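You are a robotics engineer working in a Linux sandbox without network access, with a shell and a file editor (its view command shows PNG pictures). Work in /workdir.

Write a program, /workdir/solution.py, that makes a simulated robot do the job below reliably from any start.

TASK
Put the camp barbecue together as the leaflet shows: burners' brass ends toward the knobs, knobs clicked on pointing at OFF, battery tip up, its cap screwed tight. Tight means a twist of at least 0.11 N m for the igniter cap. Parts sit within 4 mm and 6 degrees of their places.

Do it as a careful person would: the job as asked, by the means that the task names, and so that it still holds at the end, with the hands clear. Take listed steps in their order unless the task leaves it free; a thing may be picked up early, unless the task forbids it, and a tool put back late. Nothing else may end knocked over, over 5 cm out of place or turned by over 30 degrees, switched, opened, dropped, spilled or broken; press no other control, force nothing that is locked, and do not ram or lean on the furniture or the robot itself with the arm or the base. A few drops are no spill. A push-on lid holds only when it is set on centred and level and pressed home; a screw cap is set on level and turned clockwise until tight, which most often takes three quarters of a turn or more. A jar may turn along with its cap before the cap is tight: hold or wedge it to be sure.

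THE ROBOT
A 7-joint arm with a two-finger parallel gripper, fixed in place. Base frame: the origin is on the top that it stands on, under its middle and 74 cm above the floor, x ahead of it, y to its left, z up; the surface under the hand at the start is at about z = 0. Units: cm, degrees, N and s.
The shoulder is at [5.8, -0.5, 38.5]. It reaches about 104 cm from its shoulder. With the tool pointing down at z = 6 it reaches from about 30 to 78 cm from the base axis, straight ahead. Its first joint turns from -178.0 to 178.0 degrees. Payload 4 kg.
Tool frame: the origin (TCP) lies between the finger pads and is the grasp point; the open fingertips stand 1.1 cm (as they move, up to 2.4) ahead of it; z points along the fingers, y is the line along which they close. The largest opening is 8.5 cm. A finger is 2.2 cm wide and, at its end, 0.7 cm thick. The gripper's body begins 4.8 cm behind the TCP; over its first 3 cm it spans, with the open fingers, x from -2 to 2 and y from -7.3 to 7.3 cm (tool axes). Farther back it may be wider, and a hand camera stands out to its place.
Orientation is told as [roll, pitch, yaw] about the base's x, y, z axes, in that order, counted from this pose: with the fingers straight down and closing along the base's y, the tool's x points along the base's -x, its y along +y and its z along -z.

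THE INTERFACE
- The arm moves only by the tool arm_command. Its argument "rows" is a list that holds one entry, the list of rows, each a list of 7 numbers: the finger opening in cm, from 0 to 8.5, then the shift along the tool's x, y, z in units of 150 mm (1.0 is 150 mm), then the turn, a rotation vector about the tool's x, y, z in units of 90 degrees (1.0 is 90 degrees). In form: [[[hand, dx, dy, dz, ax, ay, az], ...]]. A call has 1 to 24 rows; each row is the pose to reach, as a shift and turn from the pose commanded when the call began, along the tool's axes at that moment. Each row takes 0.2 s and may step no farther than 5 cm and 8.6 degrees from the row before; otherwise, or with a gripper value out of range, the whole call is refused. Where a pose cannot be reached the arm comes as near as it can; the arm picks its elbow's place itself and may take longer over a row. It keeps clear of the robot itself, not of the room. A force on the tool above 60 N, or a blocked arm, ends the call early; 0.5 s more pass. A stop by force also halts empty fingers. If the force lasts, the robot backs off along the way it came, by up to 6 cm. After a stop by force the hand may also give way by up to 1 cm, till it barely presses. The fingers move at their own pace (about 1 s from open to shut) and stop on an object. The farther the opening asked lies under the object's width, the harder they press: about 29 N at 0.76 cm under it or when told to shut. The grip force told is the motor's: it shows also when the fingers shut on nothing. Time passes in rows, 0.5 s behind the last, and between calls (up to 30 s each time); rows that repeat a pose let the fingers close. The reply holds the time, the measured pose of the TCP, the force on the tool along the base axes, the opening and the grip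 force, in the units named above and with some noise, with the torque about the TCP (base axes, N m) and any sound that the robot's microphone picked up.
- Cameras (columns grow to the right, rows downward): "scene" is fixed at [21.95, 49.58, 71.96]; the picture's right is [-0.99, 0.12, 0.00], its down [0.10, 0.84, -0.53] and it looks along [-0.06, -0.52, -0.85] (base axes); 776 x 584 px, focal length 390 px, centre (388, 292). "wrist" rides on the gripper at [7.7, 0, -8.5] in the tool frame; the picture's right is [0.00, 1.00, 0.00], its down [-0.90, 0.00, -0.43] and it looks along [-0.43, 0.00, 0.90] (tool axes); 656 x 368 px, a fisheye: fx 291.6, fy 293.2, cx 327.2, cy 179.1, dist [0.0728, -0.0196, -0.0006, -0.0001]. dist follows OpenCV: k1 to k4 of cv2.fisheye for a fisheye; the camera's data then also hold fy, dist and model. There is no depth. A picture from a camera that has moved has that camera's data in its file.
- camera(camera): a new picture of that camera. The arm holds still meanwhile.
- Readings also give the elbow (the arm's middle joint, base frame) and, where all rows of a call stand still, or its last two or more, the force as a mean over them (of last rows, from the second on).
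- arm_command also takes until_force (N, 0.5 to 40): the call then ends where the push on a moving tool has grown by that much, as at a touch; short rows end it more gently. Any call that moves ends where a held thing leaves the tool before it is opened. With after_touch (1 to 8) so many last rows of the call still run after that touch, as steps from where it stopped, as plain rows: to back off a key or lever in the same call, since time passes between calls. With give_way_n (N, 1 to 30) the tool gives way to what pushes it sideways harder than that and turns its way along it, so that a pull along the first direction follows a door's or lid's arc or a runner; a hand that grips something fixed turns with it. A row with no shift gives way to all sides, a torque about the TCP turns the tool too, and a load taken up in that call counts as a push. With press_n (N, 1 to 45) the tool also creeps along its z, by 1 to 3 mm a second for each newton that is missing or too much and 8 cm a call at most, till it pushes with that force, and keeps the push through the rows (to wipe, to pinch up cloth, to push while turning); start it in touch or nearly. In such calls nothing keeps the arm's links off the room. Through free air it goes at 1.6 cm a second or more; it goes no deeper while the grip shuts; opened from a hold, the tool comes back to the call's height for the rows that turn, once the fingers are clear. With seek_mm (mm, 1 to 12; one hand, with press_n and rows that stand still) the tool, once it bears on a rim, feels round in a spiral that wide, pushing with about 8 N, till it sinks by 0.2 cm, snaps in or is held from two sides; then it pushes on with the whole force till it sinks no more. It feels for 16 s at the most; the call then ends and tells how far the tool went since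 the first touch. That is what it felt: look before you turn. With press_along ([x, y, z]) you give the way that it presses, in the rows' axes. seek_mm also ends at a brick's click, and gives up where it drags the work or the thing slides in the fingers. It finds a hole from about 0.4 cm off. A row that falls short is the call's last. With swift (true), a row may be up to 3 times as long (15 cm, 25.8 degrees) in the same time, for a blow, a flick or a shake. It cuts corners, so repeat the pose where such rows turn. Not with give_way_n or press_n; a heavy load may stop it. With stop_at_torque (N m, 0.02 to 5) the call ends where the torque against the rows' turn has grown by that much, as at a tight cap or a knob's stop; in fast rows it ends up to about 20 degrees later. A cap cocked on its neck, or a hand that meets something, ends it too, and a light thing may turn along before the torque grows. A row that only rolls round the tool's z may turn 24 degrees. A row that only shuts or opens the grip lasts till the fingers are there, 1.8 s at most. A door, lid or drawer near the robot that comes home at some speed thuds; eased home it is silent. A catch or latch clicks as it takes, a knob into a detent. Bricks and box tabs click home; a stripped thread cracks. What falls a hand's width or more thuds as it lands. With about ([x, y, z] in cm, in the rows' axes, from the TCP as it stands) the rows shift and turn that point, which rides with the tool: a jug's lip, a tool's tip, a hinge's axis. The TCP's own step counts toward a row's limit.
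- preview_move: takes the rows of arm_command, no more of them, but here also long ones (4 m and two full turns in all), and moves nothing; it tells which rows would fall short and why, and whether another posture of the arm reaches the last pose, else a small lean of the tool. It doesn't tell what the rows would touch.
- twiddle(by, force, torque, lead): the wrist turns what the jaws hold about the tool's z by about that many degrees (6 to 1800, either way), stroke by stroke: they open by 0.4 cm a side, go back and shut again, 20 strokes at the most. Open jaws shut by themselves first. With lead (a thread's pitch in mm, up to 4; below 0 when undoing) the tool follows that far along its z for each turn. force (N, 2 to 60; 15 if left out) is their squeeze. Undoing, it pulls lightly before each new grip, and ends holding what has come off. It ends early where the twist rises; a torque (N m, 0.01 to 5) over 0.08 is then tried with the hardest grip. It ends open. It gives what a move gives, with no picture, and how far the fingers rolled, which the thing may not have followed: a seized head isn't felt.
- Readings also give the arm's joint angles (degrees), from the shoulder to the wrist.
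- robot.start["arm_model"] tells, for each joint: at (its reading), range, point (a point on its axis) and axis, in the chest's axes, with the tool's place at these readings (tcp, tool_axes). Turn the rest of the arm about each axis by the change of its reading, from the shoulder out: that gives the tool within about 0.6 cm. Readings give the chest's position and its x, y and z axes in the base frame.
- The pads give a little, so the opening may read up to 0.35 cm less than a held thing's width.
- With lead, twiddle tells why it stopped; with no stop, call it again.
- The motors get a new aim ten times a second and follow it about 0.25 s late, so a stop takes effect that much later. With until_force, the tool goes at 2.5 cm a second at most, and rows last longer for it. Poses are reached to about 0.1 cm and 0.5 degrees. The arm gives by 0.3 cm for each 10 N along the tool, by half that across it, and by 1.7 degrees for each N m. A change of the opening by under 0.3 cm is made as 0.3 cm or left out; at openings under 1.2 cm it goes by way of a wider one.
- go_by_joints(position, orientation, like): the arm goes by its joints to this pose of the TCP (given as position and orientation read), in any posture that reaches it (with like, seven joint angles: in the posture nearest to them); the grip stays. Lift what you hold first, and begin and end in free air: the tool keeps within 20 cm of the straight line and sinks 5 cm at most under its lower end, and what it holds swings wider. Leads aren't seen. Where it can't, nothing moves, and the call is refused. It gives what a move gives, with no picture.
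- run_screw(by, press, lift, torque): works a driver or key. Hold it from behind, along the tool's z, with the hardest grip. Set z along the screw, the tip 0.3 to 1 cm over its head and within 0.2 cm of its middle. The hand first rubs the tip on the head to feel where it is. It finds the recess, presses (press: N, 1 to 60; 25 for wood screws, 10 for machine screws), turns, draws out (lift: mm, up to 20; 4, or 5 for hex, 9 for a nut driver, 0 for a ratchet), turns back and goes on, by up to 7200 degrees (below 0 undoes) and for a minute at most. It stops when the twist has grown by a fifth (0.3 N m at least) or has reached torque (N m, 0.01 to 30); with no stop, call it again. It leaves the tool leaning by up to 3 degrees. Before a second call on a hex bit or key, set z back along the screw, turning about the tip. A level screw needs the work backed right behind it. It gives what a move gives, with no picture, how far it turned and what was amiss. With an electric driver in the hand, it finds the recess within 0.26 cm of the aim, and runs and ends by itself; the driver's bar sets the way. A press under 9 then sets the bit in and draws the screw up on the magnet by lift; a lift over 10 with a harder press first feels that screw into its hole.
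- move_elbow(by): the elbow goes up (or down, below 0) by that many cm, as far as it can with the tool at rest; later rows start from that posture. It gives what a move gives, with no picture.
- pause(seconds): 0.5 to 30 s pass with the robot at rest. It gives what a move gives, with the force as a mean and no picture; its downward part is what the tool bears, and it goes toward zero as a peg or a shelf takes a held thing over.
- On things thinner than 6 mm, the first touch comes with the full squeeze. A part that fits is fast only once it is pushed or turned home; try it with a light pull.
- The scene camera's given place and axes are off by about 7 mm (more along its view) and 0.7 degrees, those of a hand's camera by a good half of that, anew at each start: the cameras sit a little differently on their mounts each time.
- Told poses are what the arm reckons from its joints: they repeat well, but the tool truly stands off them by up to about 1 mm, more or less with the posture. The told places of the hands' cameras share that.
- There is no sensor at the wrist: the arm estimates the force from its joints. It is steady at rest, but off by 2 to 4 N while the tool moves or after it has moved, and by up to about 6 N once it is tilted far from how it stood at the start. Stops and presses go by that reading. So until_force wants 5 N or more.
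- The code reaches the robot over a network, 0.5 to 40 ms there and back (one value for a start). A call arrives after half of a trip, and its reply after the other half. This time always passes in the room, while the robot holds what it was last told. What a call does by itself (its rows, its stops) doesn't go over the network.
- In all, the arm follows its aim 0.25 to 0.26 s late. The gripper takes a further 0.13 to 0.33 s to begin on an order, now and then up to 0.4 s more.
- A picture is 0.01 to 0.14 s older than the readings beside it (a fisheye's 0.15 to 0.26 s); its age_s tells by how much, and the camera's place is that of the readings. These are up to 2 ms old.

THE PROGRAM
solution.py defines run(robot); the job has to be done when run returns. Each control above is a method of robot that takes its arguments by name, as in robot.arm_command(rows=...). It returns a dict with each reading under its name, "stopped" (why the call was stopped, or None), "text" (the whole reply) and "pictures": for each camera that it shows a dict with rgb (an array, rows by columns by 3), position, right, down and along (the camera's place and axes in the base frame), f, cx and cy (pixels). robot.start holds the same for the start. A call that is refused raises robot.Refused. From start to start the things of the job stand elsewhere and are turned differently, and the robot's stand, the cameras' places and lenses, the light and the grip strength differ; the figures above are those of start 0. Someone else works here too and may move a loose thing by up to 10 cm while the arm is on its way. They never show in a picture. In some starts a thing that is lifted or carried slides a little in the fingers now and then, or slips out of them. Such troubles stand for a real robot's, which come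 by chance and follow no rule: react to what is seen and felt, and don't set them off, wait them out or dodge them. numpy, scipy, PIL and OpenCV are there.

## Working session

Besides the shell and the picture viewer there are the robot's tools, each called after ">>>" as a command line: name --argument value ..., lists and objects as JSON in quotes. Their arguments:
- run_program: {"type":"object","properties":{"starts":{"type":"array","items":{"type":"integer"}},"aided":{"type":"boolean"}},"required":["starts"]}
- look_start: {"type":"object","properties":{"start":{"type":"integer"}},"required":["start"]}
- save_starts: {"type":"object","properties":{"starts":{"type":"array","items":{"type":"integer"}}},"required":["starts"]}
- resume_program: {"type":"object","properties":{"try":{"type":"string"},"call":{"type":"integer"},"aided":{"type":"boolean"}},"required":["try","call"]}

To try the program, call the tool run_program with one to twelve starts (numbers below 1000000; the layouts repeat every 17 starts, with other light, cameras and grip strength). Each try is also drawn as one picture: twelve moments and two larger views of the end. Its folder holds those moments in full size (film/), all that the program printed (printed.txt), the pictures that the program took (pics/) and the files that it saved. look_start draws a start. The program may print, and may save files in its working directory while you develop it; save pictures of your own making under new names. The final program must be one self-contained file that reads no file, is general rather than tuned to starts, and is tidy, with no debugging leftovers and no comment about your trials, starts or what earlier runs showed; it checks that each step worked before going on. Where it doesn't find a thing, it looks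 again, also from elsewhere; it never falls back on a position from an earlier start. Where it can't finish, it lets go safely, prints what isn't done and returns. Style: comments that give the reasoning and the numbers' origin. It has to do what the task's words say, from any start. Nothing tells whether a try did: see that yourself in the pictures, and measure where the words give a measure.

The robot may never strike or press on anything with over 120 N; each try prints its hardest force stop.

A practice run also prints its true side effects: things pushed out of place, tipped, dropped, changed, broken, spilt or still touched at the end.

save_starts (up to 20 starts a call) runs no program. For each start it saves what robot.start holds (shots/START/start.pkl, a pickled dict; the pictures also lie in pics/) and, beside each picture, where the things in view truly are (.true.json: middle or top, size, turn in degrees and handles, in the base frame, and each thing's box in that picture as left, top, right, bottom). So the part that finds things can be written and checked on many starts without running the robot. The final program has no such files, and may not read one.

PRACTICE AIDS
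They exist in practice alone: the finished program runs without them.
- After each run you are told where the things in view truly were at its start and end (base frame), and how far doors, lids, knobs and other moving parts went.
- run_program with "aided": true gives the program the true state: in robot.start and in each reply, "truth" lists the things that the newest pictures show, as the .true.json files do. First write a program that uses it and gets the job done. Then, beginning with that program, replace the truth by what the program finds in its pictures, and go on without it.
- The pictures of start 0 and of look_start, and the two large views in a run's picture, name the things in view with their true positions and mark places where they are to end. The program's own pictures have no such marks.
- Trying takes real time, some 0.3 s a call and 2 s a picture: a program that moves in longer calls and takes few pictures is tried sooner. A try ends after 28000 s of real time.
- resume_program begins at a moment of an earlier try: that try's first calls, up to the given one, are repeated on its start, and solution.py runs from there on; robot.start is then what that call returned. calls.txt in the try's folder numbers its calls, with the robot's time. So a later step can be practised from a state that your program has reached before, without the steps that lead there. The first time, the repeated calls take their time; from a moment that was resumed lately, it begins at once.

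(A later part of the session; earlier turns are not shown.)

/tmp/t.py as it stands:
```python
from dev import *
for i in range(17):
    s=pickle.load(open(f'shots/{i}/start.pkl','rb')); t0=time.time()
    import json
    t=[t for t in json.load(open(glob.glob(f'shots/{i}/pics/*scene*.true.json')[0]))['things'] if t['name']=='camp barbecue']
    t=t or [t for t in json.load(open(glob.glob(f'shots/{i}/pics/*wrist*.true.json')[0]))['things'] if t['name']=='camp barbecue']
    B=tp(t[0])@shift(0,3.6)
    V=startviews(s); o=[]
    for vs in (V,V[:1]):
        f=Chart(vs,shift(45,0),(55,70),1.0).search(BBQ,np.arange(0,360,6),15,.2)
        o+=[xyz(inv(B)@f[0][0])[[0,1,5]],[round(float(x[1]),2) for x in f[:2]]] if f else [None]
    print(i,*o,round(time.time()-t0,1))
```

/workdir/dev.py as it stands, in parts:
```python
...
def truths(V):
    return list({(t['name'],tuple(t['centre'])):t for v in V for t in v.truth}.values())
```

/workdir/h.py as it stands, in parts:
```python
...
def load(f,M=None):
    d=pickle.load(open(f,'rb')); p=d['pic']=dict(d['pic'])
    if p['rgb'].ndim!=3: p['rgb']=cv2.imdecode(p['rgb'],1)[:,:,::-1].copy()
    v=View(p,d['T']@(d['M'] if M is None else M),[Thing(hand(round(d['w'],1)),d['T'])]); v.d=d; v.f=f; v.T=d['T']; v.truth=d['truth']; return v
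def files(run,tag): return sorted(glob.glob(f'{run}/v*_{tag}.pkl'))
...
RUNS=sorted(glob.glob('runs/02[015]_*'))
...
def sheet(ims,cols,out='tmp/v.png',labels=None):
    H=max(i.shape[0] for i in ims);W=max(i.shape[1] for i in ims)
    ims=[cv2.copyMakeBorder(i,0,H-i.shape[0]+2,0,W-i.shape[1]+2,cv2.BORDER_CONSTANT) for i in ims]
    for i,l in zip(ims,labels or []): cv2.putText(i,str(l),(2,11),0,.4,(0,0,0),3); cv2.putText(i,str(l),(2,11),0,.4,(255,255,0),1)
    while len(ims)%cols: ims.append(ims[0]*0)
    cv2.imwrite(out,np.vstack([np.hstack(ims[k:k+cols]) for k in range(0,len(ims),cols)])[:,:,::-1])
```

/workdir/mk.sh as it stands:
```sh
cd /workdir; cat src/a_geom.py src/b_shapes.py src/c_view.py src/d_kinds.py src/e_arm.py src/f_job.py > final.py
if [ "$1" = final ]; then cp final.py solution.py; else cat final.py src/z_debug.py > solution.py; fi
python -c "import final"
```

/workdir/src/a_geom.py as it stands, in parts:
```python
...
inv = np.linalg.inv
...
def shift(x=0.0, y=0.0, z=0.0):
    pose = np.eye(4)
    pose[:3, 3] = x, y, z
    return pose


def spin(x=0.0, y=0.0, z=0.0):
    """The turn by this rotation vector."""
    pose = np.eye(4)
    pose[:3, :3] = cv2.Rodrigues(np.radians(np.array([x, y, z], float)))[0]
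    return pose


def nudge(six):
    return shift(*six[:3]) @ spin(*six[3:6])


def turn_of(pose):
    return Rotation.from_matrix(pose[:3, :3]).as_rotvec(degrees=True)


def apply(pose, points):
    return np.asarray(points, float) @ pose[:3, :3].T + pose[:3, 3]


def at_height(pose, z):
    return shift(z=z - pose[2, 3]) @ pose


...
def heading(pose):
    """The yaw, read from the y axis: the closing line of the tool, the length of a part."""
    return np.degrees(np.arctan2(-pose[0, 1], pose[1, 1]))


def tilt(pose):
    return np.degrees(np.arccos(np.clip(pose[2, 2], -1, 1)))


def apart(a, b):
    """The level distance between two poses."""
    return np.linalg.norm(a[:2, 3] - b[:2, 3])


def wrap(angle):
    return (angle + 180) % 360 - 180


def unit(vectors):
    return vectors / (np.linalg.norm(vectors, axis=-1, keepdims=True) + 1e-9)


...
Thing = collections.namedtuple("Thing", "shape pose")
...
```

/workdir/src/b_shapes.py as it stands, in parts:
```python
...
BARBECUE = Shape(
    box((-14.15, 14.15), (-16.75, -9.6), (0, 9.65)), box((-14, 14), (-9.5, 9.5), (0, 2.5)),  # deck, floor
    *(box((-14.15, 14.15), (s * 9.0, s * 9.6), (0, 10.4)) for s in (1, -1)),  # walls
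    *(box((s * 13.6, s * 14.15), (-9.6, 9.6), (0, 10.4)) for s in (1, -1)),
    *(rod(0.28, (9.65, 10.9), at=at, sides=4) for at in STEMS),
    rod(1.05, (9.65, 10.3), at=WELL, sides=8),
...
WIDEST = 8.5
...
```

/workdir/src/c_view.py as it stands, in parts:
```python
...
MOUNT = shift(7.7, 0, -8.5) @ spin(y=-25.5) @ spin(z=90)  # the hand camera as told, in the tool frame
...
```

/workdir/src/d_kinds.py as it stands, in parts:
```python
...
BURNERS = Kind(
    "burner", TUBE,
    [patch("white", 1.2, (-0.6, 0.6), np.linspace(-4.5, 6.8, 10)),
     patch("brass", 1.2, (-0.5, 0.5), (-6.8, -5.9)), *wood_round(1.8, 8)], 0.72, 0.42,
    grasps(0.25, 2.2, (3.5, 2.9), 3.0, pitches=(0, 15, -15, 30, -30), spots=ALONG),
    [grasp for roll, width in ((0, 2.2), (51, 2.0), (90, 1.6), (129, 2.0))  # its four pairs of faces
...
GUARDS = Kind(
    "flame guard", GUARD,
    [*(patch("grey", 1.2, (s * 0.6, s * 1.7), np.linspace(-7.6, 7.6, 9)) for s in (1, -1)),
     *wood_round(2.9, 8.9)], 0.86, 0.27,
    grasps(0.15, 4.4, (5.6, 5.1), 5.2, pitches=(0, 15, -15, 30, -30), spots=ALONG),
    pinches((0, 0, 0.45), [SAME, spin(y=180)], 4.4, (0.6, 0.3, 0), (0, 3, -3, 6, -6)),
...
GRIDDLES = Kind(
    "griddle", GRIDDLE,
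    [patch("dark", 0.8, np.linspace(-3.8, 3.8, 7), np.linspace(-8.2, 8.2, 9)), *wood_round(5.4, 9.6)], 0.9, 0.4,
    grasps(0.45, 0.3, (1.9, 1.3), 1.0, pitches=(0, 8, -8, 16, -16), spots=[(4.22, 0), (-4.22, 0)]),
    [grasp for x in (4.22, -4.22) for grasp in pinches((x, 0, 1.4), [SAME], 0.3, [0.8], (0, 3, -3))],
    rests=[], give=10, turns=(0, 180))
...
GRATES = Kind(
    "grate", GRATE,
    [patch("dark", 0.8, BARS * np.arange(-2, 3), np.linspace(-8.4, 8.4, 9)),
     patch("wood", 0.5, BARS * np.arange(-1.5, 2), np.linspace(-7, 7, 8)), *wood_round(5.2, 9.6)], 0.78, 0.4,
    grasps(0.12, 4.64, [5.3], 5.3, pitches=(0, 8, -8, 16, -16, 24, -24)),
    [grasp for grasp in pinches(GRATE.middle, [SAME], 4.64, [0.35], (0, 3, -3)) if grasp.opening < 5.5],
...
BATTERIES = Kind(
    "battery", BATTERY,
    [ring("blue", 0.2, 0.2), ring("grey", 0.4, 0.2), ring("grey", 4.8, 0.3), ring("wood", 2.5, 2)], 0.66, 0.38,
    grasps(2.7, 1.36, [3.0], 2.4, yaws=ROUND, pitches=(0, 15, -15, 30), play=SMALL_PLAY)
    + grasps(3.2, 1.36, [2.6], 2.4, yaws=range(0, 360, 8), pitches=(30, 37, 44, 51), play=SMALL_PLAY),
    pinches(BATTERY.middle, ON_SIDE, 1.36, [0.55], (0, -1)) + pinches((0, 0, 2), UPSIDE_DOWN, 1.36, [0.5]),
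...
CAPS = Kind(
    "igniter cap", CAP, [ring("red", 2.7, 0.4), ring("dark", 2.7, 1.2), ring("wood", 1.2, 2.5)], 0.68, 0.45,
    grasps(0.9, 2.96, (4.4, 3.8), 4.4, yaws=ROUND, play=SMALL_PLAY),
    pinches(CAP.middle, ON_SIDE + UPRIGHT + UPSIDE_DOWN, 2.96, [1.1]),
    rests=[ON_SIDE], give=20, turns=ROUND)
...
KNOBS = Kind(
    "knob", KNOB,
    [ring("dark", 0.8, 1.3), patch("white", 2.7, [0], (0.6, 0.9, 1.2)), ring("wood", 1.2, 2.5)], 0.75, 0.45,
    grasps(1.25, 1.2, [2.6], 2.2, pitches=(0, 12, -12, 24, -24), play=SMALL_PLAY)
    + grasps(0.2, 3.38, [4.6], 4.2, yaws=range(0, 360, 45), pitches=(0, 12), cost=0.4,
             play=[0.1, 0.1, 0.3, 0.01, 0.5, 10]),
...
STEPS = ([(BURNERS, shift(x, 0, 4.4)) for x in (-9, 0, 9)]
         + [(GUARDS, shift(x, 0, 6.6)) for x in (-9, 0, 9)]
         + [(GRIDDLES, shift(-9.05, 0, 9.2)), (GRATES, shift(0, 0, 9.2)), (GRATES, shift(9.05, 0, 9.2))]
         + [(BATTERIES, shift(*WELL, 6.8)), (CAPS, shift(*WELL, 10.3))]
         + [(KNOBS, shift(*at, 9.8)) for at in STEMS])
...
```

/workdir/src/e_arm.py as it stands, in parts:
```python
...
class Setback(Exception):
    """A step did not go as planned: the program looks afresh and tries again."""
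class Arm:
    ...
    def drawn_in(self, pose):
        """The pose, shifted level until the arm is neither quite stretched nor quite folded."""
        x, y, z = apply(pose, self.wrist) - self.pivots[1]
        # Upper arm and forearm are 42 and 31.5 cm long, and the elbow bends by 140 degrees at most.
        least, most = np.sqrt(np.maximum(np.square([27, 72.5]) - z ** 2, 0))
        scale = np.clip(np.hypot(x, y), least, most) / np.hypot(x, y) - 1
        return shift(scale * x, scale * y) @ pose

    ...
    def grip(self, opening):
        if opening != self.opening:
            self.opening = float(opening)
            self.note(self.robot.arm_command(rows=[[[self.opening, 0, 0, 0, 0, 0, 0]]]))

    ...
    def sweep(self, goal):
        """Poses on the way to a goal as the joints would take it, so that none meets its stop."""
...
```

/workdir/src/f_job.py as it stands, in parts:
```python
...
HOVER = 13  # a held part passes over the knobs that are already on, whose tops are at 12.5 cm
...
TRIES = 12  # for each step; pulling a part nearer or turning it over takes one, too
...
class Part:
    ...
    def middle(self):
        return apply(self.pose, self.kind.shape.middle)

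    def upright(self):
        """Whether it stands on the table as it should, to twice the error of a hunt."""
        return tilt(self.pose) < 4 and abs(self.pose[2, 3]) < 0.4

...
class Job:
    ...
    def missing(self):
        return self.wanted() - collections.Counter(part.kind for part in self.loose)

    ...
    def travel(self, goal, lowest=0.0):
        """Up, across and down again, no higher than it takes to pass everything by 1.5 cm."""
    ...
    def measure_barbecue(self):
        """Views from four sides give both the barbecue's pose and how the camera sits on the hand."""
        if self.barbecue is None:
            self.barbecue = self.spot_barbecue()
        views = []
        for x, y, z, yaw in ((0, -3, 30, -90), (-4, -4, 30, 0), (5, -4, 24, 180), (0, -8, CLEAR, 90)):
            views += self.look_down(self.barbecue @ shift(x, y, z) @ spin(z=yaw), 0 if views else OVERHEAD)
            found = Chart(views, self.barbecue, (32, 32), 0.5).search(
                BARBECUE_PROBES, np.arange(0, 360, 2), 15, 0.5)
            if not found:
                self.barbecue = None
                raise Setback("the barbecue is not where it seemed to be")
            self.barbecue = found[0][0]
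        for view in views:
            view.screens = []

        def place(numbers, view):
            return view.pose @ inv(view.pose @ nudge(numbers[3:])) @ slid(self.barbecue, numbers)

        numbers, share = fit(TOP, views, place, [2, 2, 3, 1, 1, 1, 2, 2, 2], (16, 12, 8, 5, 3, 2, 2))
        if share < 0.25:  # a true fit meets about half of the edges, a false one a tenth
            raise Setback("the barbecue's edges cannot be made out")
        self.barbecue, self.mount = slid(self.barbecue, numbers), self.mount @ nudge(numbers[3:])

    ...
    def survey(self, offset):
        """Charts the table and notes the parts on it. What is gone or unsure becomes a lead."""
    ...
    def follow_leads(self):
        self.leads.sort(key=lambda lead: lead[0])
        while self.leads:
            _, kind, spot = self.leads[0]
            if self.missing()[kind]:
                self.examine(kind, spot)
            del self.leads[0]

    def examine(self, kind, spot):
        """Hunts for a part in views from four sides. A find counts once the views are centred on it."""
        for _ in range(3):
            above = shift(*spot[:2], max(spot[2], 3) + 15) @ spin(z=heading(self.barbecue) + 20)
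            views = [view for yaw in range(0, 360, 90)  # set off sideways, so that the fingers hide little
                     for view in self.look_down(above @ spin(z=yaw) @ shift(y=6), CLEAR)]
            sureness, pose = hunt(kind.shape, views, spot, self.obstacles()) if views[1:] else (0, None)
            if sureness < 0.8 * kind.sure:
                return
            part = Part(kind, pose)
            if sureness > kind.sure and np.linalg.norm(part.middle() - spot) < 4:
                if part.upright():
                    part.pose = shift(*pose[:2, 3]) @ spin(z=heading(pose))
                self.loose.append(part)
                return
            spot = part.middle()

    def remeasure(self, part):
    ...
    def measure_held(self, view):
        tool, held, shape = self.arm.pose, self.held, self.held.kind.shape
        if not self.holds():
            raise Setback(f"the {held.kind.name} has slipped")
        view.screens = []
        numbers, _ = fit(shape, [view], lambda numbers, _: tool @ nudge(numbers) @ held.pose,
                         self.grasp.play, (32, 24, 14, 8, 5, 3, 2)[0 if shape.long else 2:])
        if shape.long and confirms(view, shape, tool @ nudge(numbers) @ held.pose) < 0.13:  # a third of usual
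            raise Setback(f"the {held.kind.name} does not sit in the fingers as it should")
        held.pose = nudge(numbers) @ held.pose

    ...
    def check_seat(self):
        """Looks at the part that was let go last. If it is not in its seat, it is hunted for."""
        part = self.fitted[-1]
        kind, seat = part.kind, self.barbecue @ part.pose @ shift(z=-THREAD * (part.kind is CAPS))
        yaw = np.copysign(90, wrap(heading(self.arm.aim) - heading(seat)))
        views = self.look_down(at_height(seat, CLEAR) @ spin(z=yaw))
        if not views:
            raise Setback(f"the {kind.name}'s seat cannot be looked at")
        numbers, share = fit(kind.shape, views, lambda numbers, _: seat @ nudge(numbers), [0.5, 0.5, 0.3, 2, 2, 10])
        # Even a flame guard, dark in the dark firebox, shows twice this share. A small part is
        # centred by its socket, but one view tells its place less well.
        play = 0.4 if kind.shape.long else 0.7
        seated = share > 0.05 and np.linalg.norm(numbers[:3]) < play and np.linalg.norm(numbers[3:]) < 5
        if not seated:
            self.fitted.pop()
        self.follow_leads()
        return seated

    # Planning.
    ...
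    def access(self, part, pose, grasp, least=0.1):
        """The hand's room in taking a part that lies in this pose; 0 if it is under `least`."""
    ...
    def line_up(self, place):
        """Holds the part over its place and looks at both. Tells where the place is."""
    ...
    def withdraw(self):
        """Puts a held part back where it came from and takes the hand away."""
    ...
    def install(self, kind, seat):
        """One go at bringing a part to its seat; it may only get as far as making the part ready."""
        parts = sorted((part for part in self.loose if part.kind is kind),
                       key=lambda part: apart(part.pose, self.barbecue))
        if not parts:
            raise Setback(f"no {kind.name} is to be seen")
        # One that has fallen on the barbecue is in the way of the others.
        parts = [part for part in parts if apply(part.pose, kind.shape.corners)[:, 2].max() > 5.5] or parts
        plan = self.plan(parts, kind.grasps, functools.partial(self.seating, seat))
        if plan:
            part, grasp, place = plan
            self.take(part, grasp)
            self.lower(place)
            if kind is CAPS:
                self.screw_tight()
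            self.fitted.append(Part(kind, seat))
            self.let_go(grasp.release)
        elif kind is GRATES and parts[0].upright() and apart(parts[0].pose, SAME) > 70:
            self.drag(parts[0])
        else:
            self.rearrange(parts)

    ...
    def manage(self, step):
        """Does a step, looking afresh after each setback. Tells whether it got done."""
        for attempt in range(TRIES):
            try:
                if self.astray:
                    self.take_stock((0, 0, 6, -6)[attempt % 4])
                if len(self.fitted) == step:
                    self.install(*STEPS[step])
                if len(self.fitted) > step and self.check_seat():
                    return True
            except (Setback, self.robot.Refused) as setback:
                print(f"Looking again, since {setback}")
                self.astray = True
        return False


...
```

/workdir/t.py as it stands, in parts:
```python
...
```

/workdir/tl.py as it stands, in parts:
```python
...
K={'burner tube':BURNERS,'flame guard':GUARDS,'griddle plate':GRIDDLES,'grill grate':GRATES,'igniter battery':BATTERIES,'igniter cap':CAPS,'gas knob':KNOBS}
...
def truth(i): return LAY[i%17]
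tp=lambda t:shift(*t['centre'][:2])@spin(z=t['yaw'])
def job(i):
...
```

```bash
cd /workdir && python - <<'E'
s=open('src/f_job.py').read()
def rep(a,b):
    global s
    assert s.count(a)==1,a
    s=s.replace(a,b)
rep("if apply(part.pose, kind.shape.corners)[:, 2].max() > 5.5] or parts","if part.middle()[2] > 2.6] or parts")
rep("        # One that has fallen on the barbecue is in the way of the others.\n","        # One that has fallen on the barbecue, whose floor is 2.5 cm up, is in the way of the others.\n")
rep('''        view.screens = []
        numbers, _ = fit(shape, [view]''','''        numbers, _ = fit(shape, [view]''')
rep('''            above = shift(*spot[:2], max(spot[2], 3) + 15) @ spin(z=heading(self.barbecue) + 20)
''','''            # The hand stays over the part of the table that the survey has shown to be free.
            x, y, z = np.clip(apply(inv(self.barbecue), spot), (-62, -34, 3), (62, 18, 12))
            above = self.barbecue @ shift(x, y, z + 15) @ spin(z=20)
''')
rep('''                if part.upright():
                    part.pose = shift(*pose[:2, 3]) @ spin(z=heading(pose))
                self.loose.append(part)
                return
            spot = part.middle()
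''','''                self.note(part)
                return
            spot = part.middle()

    def note(self, part):
        """Notes a part that was hunted for. A long one may have fallen right into its seat."""
        kind, seat = STEPS[len(self.fitted)]
        offsets = (inv(self.barbecue @ seat @ spin(z=turn)) @ part.pose for turn in kind.turns)
        if part.kind is kind and kind.shape.long and any(near(offset, 0.35, 3) for offset in offsets):
            self.fitted.append(Part(kind, seat))
        elif part.upright():
            self.loose.append(Part(part.kind, shift(*part.pose[:2, 3]) @ spin(z=heading(part.pose))))
        else:
            self.loose.append(part)
''')
rep('''        play = 0.4 if kind.shape.long else 0.7
        seated = share > 0.05 and np.linalg.norm(numbers[:3]) < play and np.linalg.norm(numbers[3:]) < 5
        if not seated:
            self.fitted.pop()
        self.follow_leads()
        return seated
''','''        if share > 0.05 and near(nudge(numbers), 0.4 if kind.shape.long else 0.7, 5):
            self.leads = []
            return
        self.fitted.pop()
        self.follow_leads()
        if self.missing()[kind]:
            raise Setback(f"the {kind.name} is not to be seen in its seat")
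''')
rep('''                if len(self.fitted) > step and self.check_seat():
                    return True
''','''                if len(self.fitted) > step:
                    self.check_seat()
                if len(self.fitted) > step:
                    return True
''')
rep('''        if not parts:
            raise Setback(f"no {kind.name} is to be seen")
''','''        if not parts and kind is BATTERIES:  # no hunt finds it if it has slipped into its well
            self.fitted.append(Part(kind, seat))
            return
        if not parts:
            raise Setback(f"no {kind.name} is to be seen")
''')
open('src/f_job.py','w').write(s)
s=open('src/a_geom.py').read()
rep('''def wrap(angle):''','''def near(offset, length, angle):
    return np.linalg.norm(offset[:3, 3]) < length and np.linalg.norm(turn_of(offset)) < angle


def wrap(angle):''')
open('src/a_geom.py','w').write(s)
E
cat > src/z_debug.py <<'E'


# ---- debugging appendix ----
import pickle, time, traceback, sys
np.set_printoptions(precision=2, suppress=True, linewidth=200)
LOG = open('log.txt', 'w')
def log(*a): print(*a, file=LOG, flush=True)
def xyz(P): return np.r_[P[:3, 3], turn_of(P)]
NAMES = dict(zip([BURNERS, GUARDS, GRIDDLES, GRATES, BATTERIES, CAPS, KNOBS], ['burner tube', 'flame guard', 'griddle plate', 'grill grate', 'igniter battery', 'igniter cap', 'gas knob']))
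class Spy:
    def __init__(s, r): s.r = r; s.start = r.start; s.Refused = r.Refused; s.n = 0; s.last = None; s.truth = None; s.truths = []
    def __getattr__(s, k):
        f = getattr(s.r, k)
        def g(**kw):
            o = f(**kw); s.n += 1; s.last = o
            if k == 'camera': s.truth = o.get('truth'); s.truths = s.truths[-3:] + [s.truth or []]
            if k in ('twiddle',) or o.get('heard') or (o.get('stopped') and ('until_force' not in kw or kw['until_force'] > 6 or 'left' in o['stopped'])) or 'press_n' in kw:
                log('      ', s.n, k, {a: b for a, b in kw.items() if a not in ('rows', 'press_along')}, o.get('position'), o.get('width'), o.get('heard', ''), (o.get('stopped') or '')[:150], o.get('fingers rolled', ''))
            return o
        return g
_look, _fit, _confirms, _hunt = Job.look, fit, confirms, hunt
JOB = []
def fit(shape, views, place, spread, *a):
    n, q = _fit(shape, views, place, spread, *a)
    who = sys._getframe(1).f_code.co_name
    if who not in ('recognise', 'remeasure', 'hunt'): log('     fit', who, n, round(float(q), 2))
    return n, q
def confirms(*a):
    q = _confirms(*a); log('     confirms', sys._getframe(1).f_code.co_name, round(float(q), 2)); return q
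def nearest(s, kind, c, truths):
    return min((t for T in truths for t in T or [] if t['name'] == NAMES[kind]), key=lambda t: np.linalg.norm(t['centre'] - c), default=None)
def hunt(shape, views, spot, things):
    s = JOB[0]; q, P = _hunt(shape, views, spot, things); c = apply(P, shape.middle); kind = next(k for k in NAMES if k.shape is shape); t = nearest(s, kind, c, s.robot.truths)
    pickle.dump(dict(kind=kind.name, spot=spot, k=s.k, n=len(views), B=s.barbecue, fitted=len(s.fitted), loose=[(p.kind.name, p.pose) for p in s.loose], fixed=[f.pose for f in s.fixed[1:]], P=P, q=q), open(f'hunt{s.k:03d}.pkl', 'wb'))
    log(f'  HUNT #{s.robot.n} v{s.k} n{len(views)}', kind.name, 'at', apply(inv(s.barbecue), spot).round(), f'sure {q:.2f}', apply(inv(s.barbecue), c).round(1), f'tilt {tilt(P):.0f}', t and f"| true off {np.linalg.norm(c - t['centre']):.1f} tilt {t['tilt']} {apply(inv(s.barbecue), t['centre']).round(1) if np.linalg.norm(c - t['centre']) > .5 else ''}")
    return q, P
def look(s):
    JOB[:] = [s]; v = _look(s); tag = sys._getframe(1).f_code.co_name
    for up in (2, 3):
        if tag in ('look_down', '<listcomp>'): tag = sys._getframe(up).f_code.co_name
    if tag == 'line_up': tag = 'lower'
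    s.k = getattr(s, 'k', 0) + 1
    p = dict(v.picture); p['rgb'] = cv2.imencode('.jpg', p['rgb'][:, :, ::-1], [cv2.IMWRITE_JPEG_QUALITY, 97, cv2.IMWRITE_JPEG_SAMPLING_FACTOR, cv2.IMWRITE_JPEG_SAMPLING_FACTOR_444])[1]
    pickle.dump(dict(pic=p, T=s.arm.pose, w=s.arm.width, truth=s.robot.truth, M=s.mount, B=s.barbecue, held=s.held and (s.held.kind.name, s.held.pose), step=len(s.fitted), loose=[(p.kind.name, p.pose) for p in s.loose]), open(f'v{s.k:03d}_{tag}.pkl', 'wb'))
    if s.robot.truth and (s.held or tag == 'check_seat'):
        kind, Q = (s.held.kind, s.arm.pose @ s.held.pose) if s.held else (s.fitted[-1].kind, s.barbecue @ s.fitted[-1].pose)
        t = nearest(s, kind, apply(Q, kind.shape.middle), [s.robot.truth])
        if t:
            P = shift(*t['centre'][:2], t['foot_top_z'][0]) @ spin(z=t['yaw'])
            log('     truth', f'v{s.k}', t['name'], (s.arm.pose[:3, :3].T @ (P[:3, 3] - Q[:3, 3])) if s.held else xyz(inv(Q) @ P)[[0, 1, 2, 5]], 'tilt', t['tilt'])
    return v
Job.look = look
def traced(name, after=None):
    f = getattr(Job, name)
    def g(s, *a, **k):
        t0 = time.process_time()
        try: r = f(s, *a, **k)
        except Setback as e:
            if not hasattr(e, 'told'): e.told = 1; log('!! SETBACK', name, s.robot.n, e, s.arm.pose[:3, 3], s.arm.width, s.barbecue is not None and apply(inv(s.barbecue), s.arm.pose[:3, 3]).round())
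            raise
        if after: log(f'  {name} #{s.robot.n} t{s.arm.reply["t"]:.0f} cpu{time.process_time() - t0:.1f}', *after(s, a, r))
        return r
    setattr(Job, name, g)
def rel(s, P): return xyz(inv(s.barbecue) @ P)[[0, 1, 5]].round(1)
def gr(p, g): return f'w{g.width} at{g.pose[:2, 3].round(1)} yaw{heading(g.pose):.0f} pitch{180 - tilt(g.pose):.0f} lean{180 - tilt(p.pose @ g.pose):.0f} rest{g.rest} cost{g.cost:.1f} room{JOB[0].access(p, p.pose, g):.1f}'
def err(s, p):
    t = nearest(s, p.kind, p.middle(), [s.robot.truth])
    return t and f"v{s.k} true {(p.pose[:3, :3].T @ (t['centre'] - p.middle()))[:2]} {wrap(2 * (t['yaw'] - heading(p.pose))) / 2:.1f} t{t['tilt']}"
traced('measure_barbecue', lambda s, a, r: (xyz(s.barbecue), xyz(inv(MOUNT) @ s.mount)))
traced('survey', lambda s, a, r: [f'{p.kind.name[:5]}{rel(s, p.pose)}' for p in s.loose if p.kind is STEPS[len(s.fitted)][0]] + [rel(s, t.pose) for t in s.fixed[1:]] + ['MISSING', [k.name for k in s.missing().elements()], 'leads', [(n, apply(inv(s.barbecue), c).round()[:2].tolist()) for n, k, c in s.leads if s.missing()[k] and n < 3]])
traced('plan', lambda s, a, r: [r and (r[0].kind.name, rel(s, r[0].pose), gr(r[0], r[1]), (xyz(r[2]).round(1) if r[2][2, 3] > 1 else rel(s, r[2])))])
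traced('descend', lambda s, a, r: [round(r, 2), s.arm.reply['wrist_force']])
traced('take', lambda s, a, r: [s.arm.width, s.arm.reply['grip_force']])
traced('drag', lambda s, a, r: [s.arm.pose[:3, 3]])
traced('remeasure', lambda s, a, r: [err(s, a[0])])
traced('rearrange', lambda s, a, r: [])
traced('withdraw', lambda s, a, r: [])
traced('check_seat', lambda s, a, r: ['=====', len(s.fitted)])
for n in ('install', 'take_stock'): traced(n)
ERR = open('err.txt', 'w')
def tracked(name):
    f = getattr(Arm, name)
    def g(s, *a, **k):
        a0 = s.aim; r = f(s, *a, **k)
        print(s.robot.n, name, sys._getframe(1).f_code.co_name, (s.aim[:3, 3] - a0[:3, 3]).round(1), 'err', s.pose[:3, 3] - s.aim[:3, 3], turn_of(s.pose @ inv(s.aim)).round(1), np.round(s.reply['joint angles']).astype(int), s.reply['t'], 'T' if r else '', file=ERR, flush=True)
        return r
    setattr(Arm, name, g)
for n in ('follow', 'rest', 'grip', 'raise_elbow'): tracked(n)
_run = run
def run(robot): _run(Spy(robot))
E
cat > src/x_drop.py <<'E'

# ---- practice only: open the hand somewhere along the carry, then let the program cope ----
def run(robot):
    robot = Spy(robot); job = Job(robot); arm = job.arm
    rng = np.random.default_rng(int(robot.start['pictures']['wrist']['rgb'].sum()))
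    due = []; line_up = job.line_up
    def dropping(place):
        if not due: return line_up(place)
        due.clear(); kind = job.held.kind
        hover = at_height(job.barbecue @ place, HOVER) @ inv(job.held.pose)
        if kind.shape.long: hover = shift(*5 * unit(hover[:3, 0] * [1, 1, 0])) @ hover
        top = hover[2, 3] + 0.5
        way = [at_height(arm.aim, z) for z in np.arange(arm.aim[2, 3], top, 3.5)] + [at_height(p, top) for p in [*arm.sweep(hover), hover]]
        job.travel(arm.drawn_in(way[rng.integers(len(way))]))
        log('DROP', len(job.fitted), kind.name, apply(inv(job.barbecue), (arm.pose @ job.held.pose)[:3, 3]).round(1), robot.n)
        arm.grip(min(job.grasp.width + 2.5, WIDEST))
        raise Setback('dropped on purpose')
    job.line_up = dropping
    for step, (kind, seat) in enumerate(STEPS):
        drop = rng.random() < CHANCES[step]; due[:] = [1] * drop; n = robot.n
        ok = job.manage(step)
        if drop or not ok: log('RESULT', step, kind.name, ok, robot.n - n); RES.append(f'{step}{"+" if ok else "FAIL"}')
        if not ok:
            try: job.withdraw()
            except Setback: break
            if step < 9 and any(p.middle()[2] > 2.6 for p in job.loose): break
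            job.fitted[step:] = [Part(kind, seat)]; job.astray = True
            job.loose = [p for p in job.loose if p.kind is not kind or p.upright()]
    job.withdraw(); sys.stdout.write(' '.join(RES) + '\n')
RES = []; TRIES = 7
def print(*a, **k):
    if 'file' in k: __import__('builtins').print(*a, **k)
CHANCES = [.5] * 9 + [.7, .6, .5, .4, .4]
E
sh mk.sh; export OMP_NUM_THREADS=1 OPENBLAS_NUM_THREADS=1; sed -i 's/        if pl:/        if pl:/' t.py; time python t.py | cut -c1-150
```

```text
0 burr6 bur burr6 fla fla fla gri grap8 GRA-[-33.  -2.]19 batp15 ign kno kno kno 2
1 burr6(0.8) bur(0.7) burr6 fla fla fla grip8(0.7) GRA--[-25. -16.]11 GRA-[-26. -14.]25 bat(0.8) ign kno kno kno 2
2 burr6(0.6) bur(0.3) burr6 fla fla fla gri GRA--[-29. -10.]9 GRA-[-34.   2.]23 batp37 ign(0.7) kno kno kno 2
3 burr6 bur burp30r9 fla fla fla gri grap24(0.1) grap24 batp30 ign kno kno kno 2
4 burr6 bur burr6 fla fla fla gri grap8 GRA-[-35.  -5.]23 bat ign kno knop12 knop24 1
5 burr6 bur burr6 fla fla flap15 gri gra GRA-[-37. -11.]21 batp44(0.2) ign kno kno kno 2
6 burr6 bur burr6 fla fla fla gri grap8 GRA-[-30. -14.]23 batp15 ign kno kno knop12B 2
7 burr6 bur burr6 fla fla(0.7) fla gri GRA--[-27. -15.]11 GRA-[-31.  -9.]21 batp15 ign kno kno knop12 2
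8 burr6 bur burp15r6(0.7) fla fla fla gri grap16 GRA-[-38.  -8.]17 bat ign kno kno knop12 2
9 burr6 bur burr6 fla fla fla gri GRA--[-33. -10.]7 GRA-[-33. -10.]25 batp15 ign kno kno knoB(0.4) 2
10 burr6 bur burr9 fla fla flap15 gri(0.7) gra GRA-[-35. -15.]21 batp15 ign kno kno kno 2
11 burr6 bur burr6 fla fla fla gri grap8 GRA-[-34.  -6.]21 batp30 ign kno kno kno 2
12 burr6 bur burp30r9 fla fla flar3 gri(0.6) gra GRA-[-37.  -7.]15 batp44 ign kno kno knop12B 3
13 burr6 bur burr9 fla fla flap15 gri gra GRA-[-37. -15.]21 batp15 ign kno kno knop12 2
14 burr6 bur(0.7) burr6 fla fla flap15 gri gra GRA-[-34. -17.]23 batp44(0.6) ign kno kno knoB(0.4) 3
15 burr6 bur burr6(0.7) fla fla fla gri gra GRA-[-34.  -8.]21 batp30 ign kno knop12 knop24(0.6) 2
16 burr6 bur burp15r6(0.6) fla fla fla gri GRA--[-30. -14.]7 GRA-[-33.  -9.]21 bat ign kno kno knop24 2
real	0m36.441s
user	0m36.025s
sys	0m0.075s
```

```bash
cd /workdir && export OMP_NUM_THREADS=1 OPENBLAS_NUM_THREADS=1 && cat > tmp/sv2.py <<'E'
import sys; sys.path.insert(0,'/workdir'); sys.path.insert(0,'/workdir/tmp')
from h import *
def surveyed(run,last=False):
    i=int(run[14:]); j=job(i); j.loose=[]; j.fixed=j.fixed[:1]; fs=files(run,'survey')
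    if last: fs=fs[-7:]
    n0=int(fs[0].split('/v')[1][:3]); fs=[f for k,f in enumerate(fs) if int(f.split('/v')[1][:3])==n0+k]
    V=[load(f) for f in fs]; j.barbecue=V[0].d['B']; it=iter(V); j.look_down=lambda *a,**k:[v for v in [next(it,None)] if v]
    for v in V: v.screens=[Thing(BARBECUE,j.barbecue)]
    j.survey(0); return j,V
def one(run):
    t0=time.time(); j,V=surveyed(run); o=[run,round(time.time()-t0,1)]; i=int(run[14:])
    lf=[tp(t) for t in truth(i) if t['name']=='leaflet'][0]; o.append(xyz(inv(lf)@j.fixed[1].pose)[[0,1,5]] if j.fixed[1:] else 'NOLEAF'); E=[]
    for t in {(t['name'],tuple(np.round(t['centre']))):t for v in V for t in v.truth}.values():
        if t['name'] in K:
            e=min([apart(p.pose,tp(t)) for p in j.loose if p.kind is K[t['name']]],default=9); E.append(e)
            if e>.5: o.append('MISS '+t['name']+' %.1f'%e)
    o+=[len(j.loose),'max %.2f'%max(E),dict(collections.Counter(k.name[:4] for _,k,_ in j.leads))]
    im=np.uint8(np.clip(j.chart.bareness*30+(j.chart.bareness>0)*50,0,255))
    return o,np.dstack([im]*3)[::-1].copy()
if __name__=='__main__':
    import multiprocessing as mp
    O=mp.Pool(2).map(one,sys.argv[1:] or RUNS+sorted(glob.glob('runs/026*')+glob.glob('runs/031*')))
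    for o,_ in O: print(*o)
    sheet([im for _,im in O[::4]][:9],3)
E
time python tmp/sv2.py
```

```text
multiprocessing.pool.RemoteTraceback: 
"""
Traceback (most recent call last):
  File "/workdir/tmp/sv2.py", line 11, in one
    t0=time.time(); j,V=surveyed(run); o=[run,round(time.time()-t0,1)]; i=int(run[14:])
                        ~~~~~~~~^^^^^
  File "/workdir/tmp/sv2.py", line 4, in surveyed
    i=int(run[14:]); j=job(i); j.loose=[]; j.fixed=j.fixed[:1]; fs=files(run,'survey')
                       ~~~^^^
  File "/workdir/tl.py", line 10, in job
    r=R(); r.start=pickle.load(open(f'shots/{i}/start.pkl','rb')); j=Job(r)
                               ~~~~^^^^^^^^^^^^^^^^^^^^^^^^^^^^^
FileNotFoundError: [Errno 2] No such file or directory: 'shots/103/start.pkl'
"""

The above exception was the direct cause of the following exception:

Traceback (most recent call last):
  File "/workdir/tmp/sv2.py", line 22, in <module>
    O=mp.Pool(2).map(one,sys.argv[1:] or RUNS+sorted(glob.glob('runs/026*')+glob.glob('runs/031*')))
FileNotFoundError: [Errno 2] No such file or directory: 'shots/103/start.pkl'

real	1m14.790s
user	2m24.112s
sys	0m1.487s
```

```bash
cd /workdir && export OMP_NUM_THREADS=1 OPENBLAS_NUM_THREADS=1 && sed -i "s#shots/{i}/start.pkl#shots/{i%17}/start.pkl#" tl.py && time python tmp/sv2.py
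```

```text
runs/020_start0 7.5 [-0.04 -0.06  2.  ] 14 max 0.24 {'knob': 1, 'batt': 4}
runs/020_start6 7.5 [ 0.04  0.16 -1.26] 14 max 0.13 {'grid': 2, 'knob': 2}
runs/021_start1 7.2 [ 0.38 -0.08 -0.55] 14 max 0.14 {'grid': 2, 'knob': 2, 'batt': 3}
runs/021_start13 7.0 [-0.14  0.2   1.31] 14 max 0.16 {'grid': 1, 'knob': 3, 'batt': 5}
runs/021_start14 7.4 [-0.12  0.33 -0.55] 14 max 0.23 {'grid': 2, 'knob': 2, 'batt': 2}
runs/021_start2 7.5 [-0.4   0.39 -0.66] 14 max 0.14 {'grid': 2, 'knob': 2, 'batt': 1}
runs/021_start4 7.6 [-0.23  0.3  -2.08] 14 max 0.13 {'grid': 1, 'knob': 4}
runs/021_start5 7.4 [ 0.2  -0.06 -0.21] 14 max 0.13 {'grid': 1, 'knob': 2, 'batt': 4}
runs/025_start22 7.5 [ 0.27  0.05 -0.38] 14 max 0.20 {'grid': 1, 'knob': 3, 'batt': 6}
runs/025_start23 7.3 [-0.32  0.14 -1.19] 14 max 0.17 {'grid': 2, 'knob': 1}
runs/025_start28 6.9 [0.32 0.39 0.38] 14 max 0.19 {}
runs/025_start33 7.3 [-0.1   0.19 -1.03] 14 max 0.22 {'grid': 1, 'knob': 4}
runs/025_start38 7.2 [-0.18  0.56 -2.33] 14 max 0.33 {'grid': 1, 'knob': 4}
runs/025_start47 7.2 [0.04 0.37 0.71] 14 max 0.18 {'grid': 1, 'knob': 2, 'batt': 4}
runs/025_start53 7.3 [-0.38  0.44 -0.73] 14 max 0.12 {'grid': 1, 'knob': 1, 'batt': 1}
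runs/025_start56 7.1 [ 0.33  0.44 -0.86] 14 max 0.40 {'grid': 2, 'knob': 3, 'batt': 3}
runs/025_start59 7.4 [-0.47  0.36  0.03] 14 max 0.35 {'grid': 1, 'knob': 4, 'batt': 1}
runs/025_start63 7.1 [0.15 0.17 0.36] 14 max 0.20 {'knob': 3, 'batt': 3}
runs/025_start73 7.2 [ 0.31  0.31 -0.68] 14 max 0.30 {'grid': 2, 'knob': 2, 'batt': 3}
runs/025_start9 7.2 [ 0.1   0.07 -0.94] 14 max 0.08 {'grid': 1, 'knob': 3, 'batt': 2}
runs/026_start103 7.9 [ 0.19  0.13 -1.21] 14 max 0.32 {'grid': 2, 'knob': 3, 'igni': 3}
runs/026_start105 7.5 [ 0.38  0.26 -1.74] MISS flame guard 0.5 14 max 0.55 {'grid': 1, 'knob': 2}
runs/026_start106 7.6 [0.06 0.17 0.13] 14 max 0.11 {'grid': 1}
runs/026_start109 7.6 [ 0.02  0.38 -0.25] 14 max 0.20 {'grid': 1, 'knob': 2, 'batt': 3}
runs/026_start110 7.6 [-0.32  0.24 -0.06] 14 max 0.14 {'grid': 2, 'knob': 1, 'batt': 1, 'igni': 1}
runs/026_start111 7.6 [ 0.15  0.21 -1.22] 14 max 0.19 {'grid': 2, 'batt': 2}
runs/026_start112 7.6 [-0.16  0.09 -0.67] 14 max 0.18 {'grid': 1, 'knob': 4, 'batt': 1}
runs/026_start113 7.6 [ 0.13  0.31 -1.19] 14 max 0.14 {'grid': 2}
runs/026_start114 7.6 [-0.15  0.05 -1.09] 14 max 0.21 {'grid': 1, 'batt': 3, 'knob': 2}
runs/026_start115 7.5 [ 0.09  0.53 -1.58] 14 max 0.28 {'grid': 1, 'knob': 3, 'batt': 3}
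runs/026_start117 7.7 [-0.46  0.07  0.41] 14 max 0.33 {'grid': 2, 'knob': 2}
runs/026_start118 7.6 [ 0.05  0.35 -1.43] 14 max 0.16 {'grid': 1, 'knob': 2}
runs/031_start119 7.6 [-0.08  0.03  0.36] 14 max 0.27 {'grid': 1, 'batt': 5}
runs/031_start120 8.0 [-0.25  0.06 -0.86] 14 max 0.21 {'grid': 2, 'knob': 4, 'batt': 1, 'igni': 1}
runs/031_start121 7.7 [-0.08  0.11 -0.77] 14 max 0.12 {'grid': 2, 'knob': 1, 'batt': 2}
runs/031_start122 7.6 [-0.21  0.11  1.19] 14 max 0.14 {'grid': 3, 'knob': 1}
runs/031_start123 7.5 [0.07 0.16 0.1 ] 14 max 0.13 {'grid': 2, 'knob': 2}
runs/031_start124 7.4 [-0.05  0.28 -0.66] 14 max 0.24 {'grid': 1, 'knob': 2, 'batt': 4}
runs/031_start125 7.6 [ 0.23 -0.11 -2.05] MISS flame guard 0.6 MISS igniter battery 0.5 14 max 0.60 {'grid': 2, 'knob': 2}
runs/031_start126 7.3 [-0.19  0.12  0.51] 14 max 0.23 {'grid': 1, 'knob': 1, 'batt': 1}
real	2m30.627s
user	4m52.553s
sys	0m1.781s
```

View /workdir/tmp/v.png

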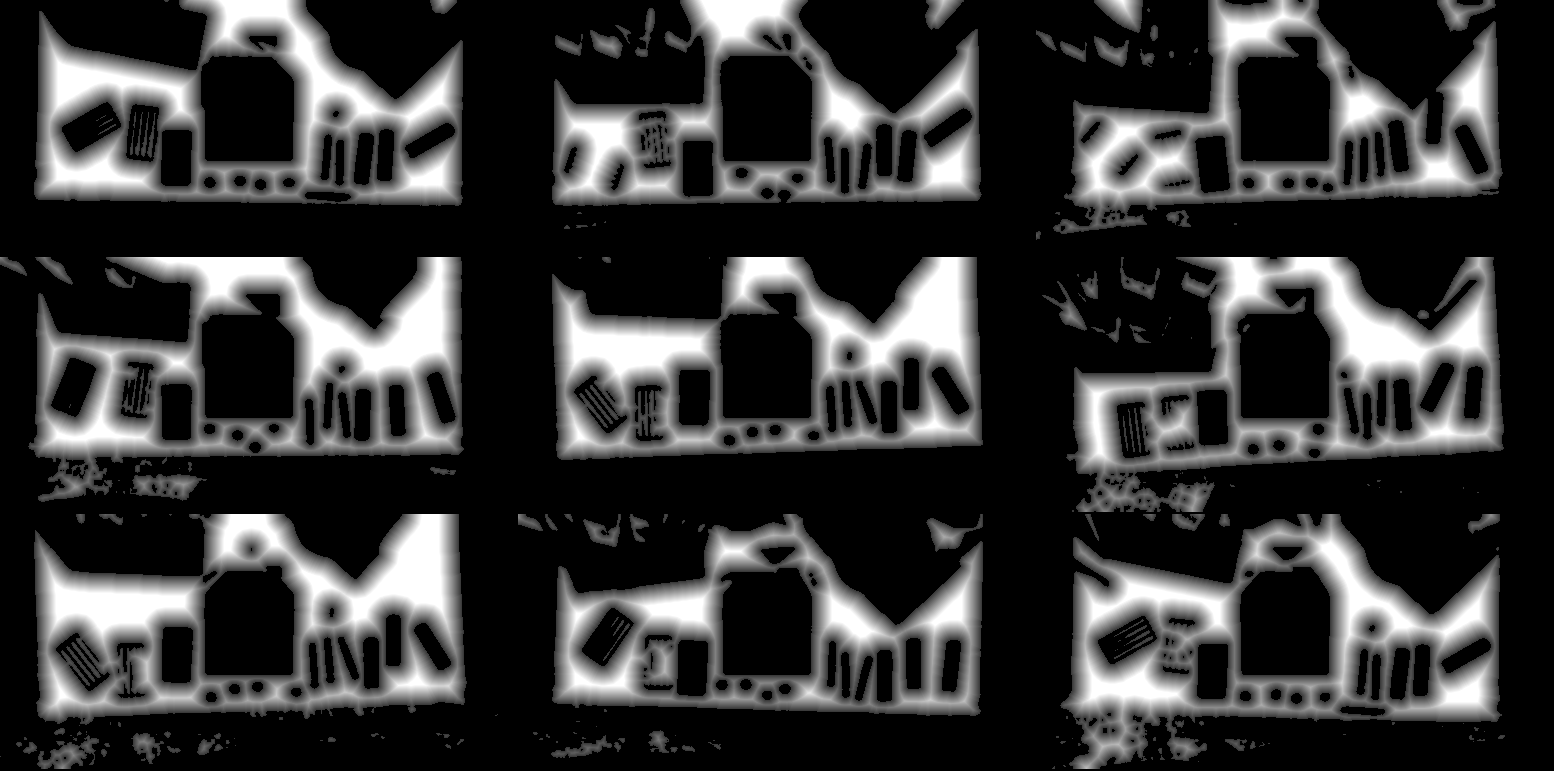

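>>> run_program --starts '[127,128,129,130]' --aided true

```text
start 127: the program ran to its end; ended at 873 s after 509 calls; force stops 0; side effects: none; picture: runs/033_start127/film.png
truly, at the start (base frame, cm): camp barbecue middle [44.4, 5.8, 5.5], turned 133.0 degrees; burner tube middle [37.8, 28.6, 0.8], turned 136.0 degrees; burner tube middle [33.2, 31.2, 0.8], turned 137.0 degrees; burner tube middle [28.4, 35.5, 0.8], turned -26.0 degrees; flame guard middle [24.4, 42.2, 1.1], turned 134.0 degrees; flame guard middle [14.1, 42.4, 1.1], turned 133.0 degrees; flame guard middle [6.7, 52.9, 1.1], turned 165.0 degrees; griddle plate middle [66.0, -6.8, 1.1], turned 131.0 degrees; grill grate middle [79.8, -14.1, 0.6], turned 134.0 degrees; grill grate middle [88.4, -27.6, 0.6], turned 171.0 degrees; igniter battery middle [21.5, 21.6, 2.5], turned 34.0 degrees; gas knob middle [68.3, 11.1, 1.4], turned 145.0 degrees; gas knob middle [61.2, 14.9, 1.4], turned 126.0 degrees; gas knob middle [55.5, 19.9, 1.4], turned -72.0 degrees; igniter cap middle [48.1, 30.4, 1.5], turned 23.0 degrees
truly, at the end (base frame, cm): camp barbecue middle [44.4, 5.8, 5.5], turned 133.0 degrees; burner tube middle [41.8, 3.3, 5.2], turned 133.0 degrees; flame guard middle [48.0, -3.2, 7.7], turned 133.0 degrees; flame guard middle [41.8, 3.4, 7.7], turned 133.0 degrees; flame guard middle [35.6, 9.9, 7.7], turned 133.0 degrees; griddle plate middle [48.0, -3.4, 10.3], turned -47.0 degrees; grill grate middle [41.8, 3.3, 9.8], turned 133.0 degrees; grill grate middle [35.7, 10.0, 9.8], turned 133.0 degrees; gas knob middle [54.1, 9.3, 11.2], turned 132.0 degrees; gas knob middle [58.5, 4.5, 11.2], turned 132.0 degrees; gas knob middle [49.6, 14.1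, 11.2], turned 133.0 degrees; igniter cap middle [44.3, 19.8, 11.2], turned 55.0 degrees; battery block middle [26.5, 20.2, 1.1], turned 135.0 degrees
The barbecue is put together.

start 128: the program ran to its end; ended at 1075 s after 619 calls; force stops 0; side effects: none; picture: runs/033_start128/film.png
truly, at the start (base frame, cm): camp barbecue middle [44.7, -0.7, 5.5], turned 137.0 degrees; burner tube middle [41.4, 25.1, 0.8], turned 136.0 degrees; burner tube middle [36.4, 26.5, 0.8], turned 137.0 degrees; burner tube middle [36.0, 33.8, 0.8], turned 141.0 degrees; flame guard middle [26.4, 34.4, 1.1], turned 141.0 degrees; flame guard middle [18.3, 38.7, 1.1], turned 126.0 degrees; flame guard middle [4.1, 43.2, 1.1], turned -69.0 degrees; griddle plate middle [72.5, -6.7, 1.1], turned 135.0 degrees; grill grate middle [79.4, -22.3, 0.6], turned -29.0 degrees; grill grate middle [95.3, -30.9, 0.6], turned -67.0 degrees; igniter battery middle [22.6, 17.7, 2.5], turned 105.0 degrees; gas knob middle [66.4, 3.5, 1.4], turned 46.0 degrees; gas knob middle [63.4, 15.4, 1.4], turned 70.0 degrees; gas knob middle [55.9, 16.8, 1.4], turned 167.0 degrees; igniter cap middle [47.3, 21.9, 1.5], turned 46.0 degrees; battery block middle [30.0, 16.6, 1.1], turned 135.0 degrees
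truly, at the end (base frame, cm): camp barbecue middle [44.7, -0.7, 5.5], turned 137.0 degrees; flame guard middle [42.3, -3.4, 7.7], turned 137.0 degrees; flame guard middle [35.6, 2.7, 7.7], turned -43.0 degrees; griddle plate middle [49.0, -9.5, 10.3], turned -43.0 degrees; grill grate middle [42.3, -3.3, 9.8], turned -43.0 degrees; grill grate middle [35.7, 2.7, 9.8], turned -43.0 degrees; gas knob middle [49.4, 7.9, 11.2], turned 139.0 degrees; gas knob middle [54.1, 3.5, 11.2], turned 137.0 degrees; gas knob middle [58.9, -0.9, 11.2], turned 137.0 degrees; igniter cap middle [43.6, 13.3, 11.2], turned 49.0 degrees; battery block middle [30.0, 16.6, 1.1], turned 135.0 degrees
Looking again, since the flame guard is no longer where it lay
The barbecue is put together.

start 129: the program ran to its end; ended at 975 s after 555 calls; force stops 0; side effects: none; picture: runs/033_start129/film.png
truly, at the start (base frame, cm): camp barbecue middle [37.6, -8.8, 5.5], turned 133.0 degrees; burner tube middle [36.4, 20.9, 0.8], turned 138.0 degrees; burner tube middle [32.3, 24.6, 0.8], turned 134.0 degrees; burner tube middle [26.3, 26.1, 0.8], turned 130.0 degrees; flame guard middle [21.4, 30.0, 1.1], turned 134.0 degrees; flame guard middle [13.6, 33.5, 1.1], turned 127.0 degrees; flame guard middle [1.9, 39.6, 1.1], turned 104.0 degrees; griddle plate middle [65.0, -15.4, 1.1], turned 136.0 degrees; grill grate middle [71.3, -27.7, 0.6], turned 151.0 degrees; grill grate middle [85.9, -40.0, 0.6], turned -159.0 degrees; igniter battery middle [28.0, 12.5, 2.5], turned 34.0 degrees; gas knob middle [56.2, 0.9, 1.4], turned -39.0 degrees; gas knob middle [44.4, 9.7, 1.4], turned 133.0 degrees; gas knob middle [39.3, 15.0, 1.4], turned 139.0 degrees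; igniter cap middle [45.9, 19.8, 1.5], turned 136.0 degrees; battery block middle [23.0, 9.6, 1.1], turned 135.0 degrees
truly, at the end (base frame, cm): camp barbecue middle [37.6, -8.8, 5.5], turned 133.0 degrees; flame guard middle [35.0, -11.3, 7.7], turned 134.0 degrees; flame guard middle [28.8, -4.8, 7.7], turned 133.0 degrees; griddle plate middle [41.2, -17.9, 10.3], turned 133.0 degrees; grill grate middle [35.0, -11.3, 9.8], turned 134.0 degrees; grill grate middle [28.9, -4.7, 9.8], turned 133.0 degrees; gas knob middle [42.7, -0.5, 11.2], turned 134.0 degrees; gas knob middle [51.7, -9.9, 11.2], turned 133.0 degrees; gas knob middle [47.2, -5.2, 11.2], turned 134.0 degrees; igniter cap middle [37.4, 5.2, 11.2], turned -130.0 degrees; battery block middle [23.0, 9.6, 1.1], turned 135.0 degrees
Looking again, since the arm fell short of its aim
The barbecue is put together.

start 130: the program ran to its end; ended at 1122 s after 650 calls; force stops 0; side effects: none; picture: runs/033_start130/film.png
truly, at the start (base frame, cm): camp barbecue middle [46.6, 0.3, 5.5], turned 135.0 degrees; burner tube middle [41.3, 24.4, 0.8], turned 137.0 degrees; burner tube middle [38.3, 29.3, 0.8], turned 139.0 degrees; burner tube middle [32.8, 31.6, 0.8], turned 131.0 degrees; flame guard middle [27.5, 35.4, 1.1], turned 128.0 degrees; flame guard middle [24.0, 41.8, 1.1], turned 135.0 degrees; flame guard middle [18.8, 55.9, 1.1], turned 23.0 degrees; griddle plate middle [73.2, -5.9, 1.1], turned 134.0 degrees; grill grate middle [78.7, -16.7, 0.6], turned 132.0 degrees; grill grate middle [90.6, -32.5, 0.6], turned 78.0 degrees; igniter battery middle [26.3, 9.4, 2.5], turned -104.0 degrees; gas knob middle [69.5, 8.2, 1.4], turned 13.0 degrees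; gas knob middle [61.2, 10.4, 1.4], turned 153.0 degrees; gas knob middle [58.5, 16.9, 1.4], turned 159.0 degrees; igniter cap middle [48.5, 21.8, 1.5], turned 45.0 degrees; leaflet middle [60.2, -43.4, 13.3], turned 142.0 degrees
truly, at the end (base frame, cm): camp barbecue middle [46.6, 0.3, 5.5], turned 135.0 degrees; flame guard middle [44.1, -2.2, 7.7], turned 135.0 degrees; flame guard middle [37.7, 4.1, 7.7], turned -45.0 degrees; griddle plate middle [50.5, -8.7, 10.3], turned -46.0 degrees; grill grate middle [44.1, -2.2, 9.8], turned 135.0 degrees; grill grate middle [37.8, 4.1, 9.8], turned 135.0 degrees; gas knob middle [51.6, 8.7, 11.2], turned 135.0 degrees; gas knob middle [60.7, -0.5, 11.2], turned 134.0 degrees; gas knob middle [56.2, 4.1, 11.2], turned 135.0 degrees; igniter cap middle [46.1, 14.3, 11.2], turned 48.0 degrees; battery block middle [30.0, 16.6, 1.1], turned 135.0 degrees
Looking again, since the grate is no longer where it lay
Looking again, since the arm fell short of its aim
The barbecue is put together.
```

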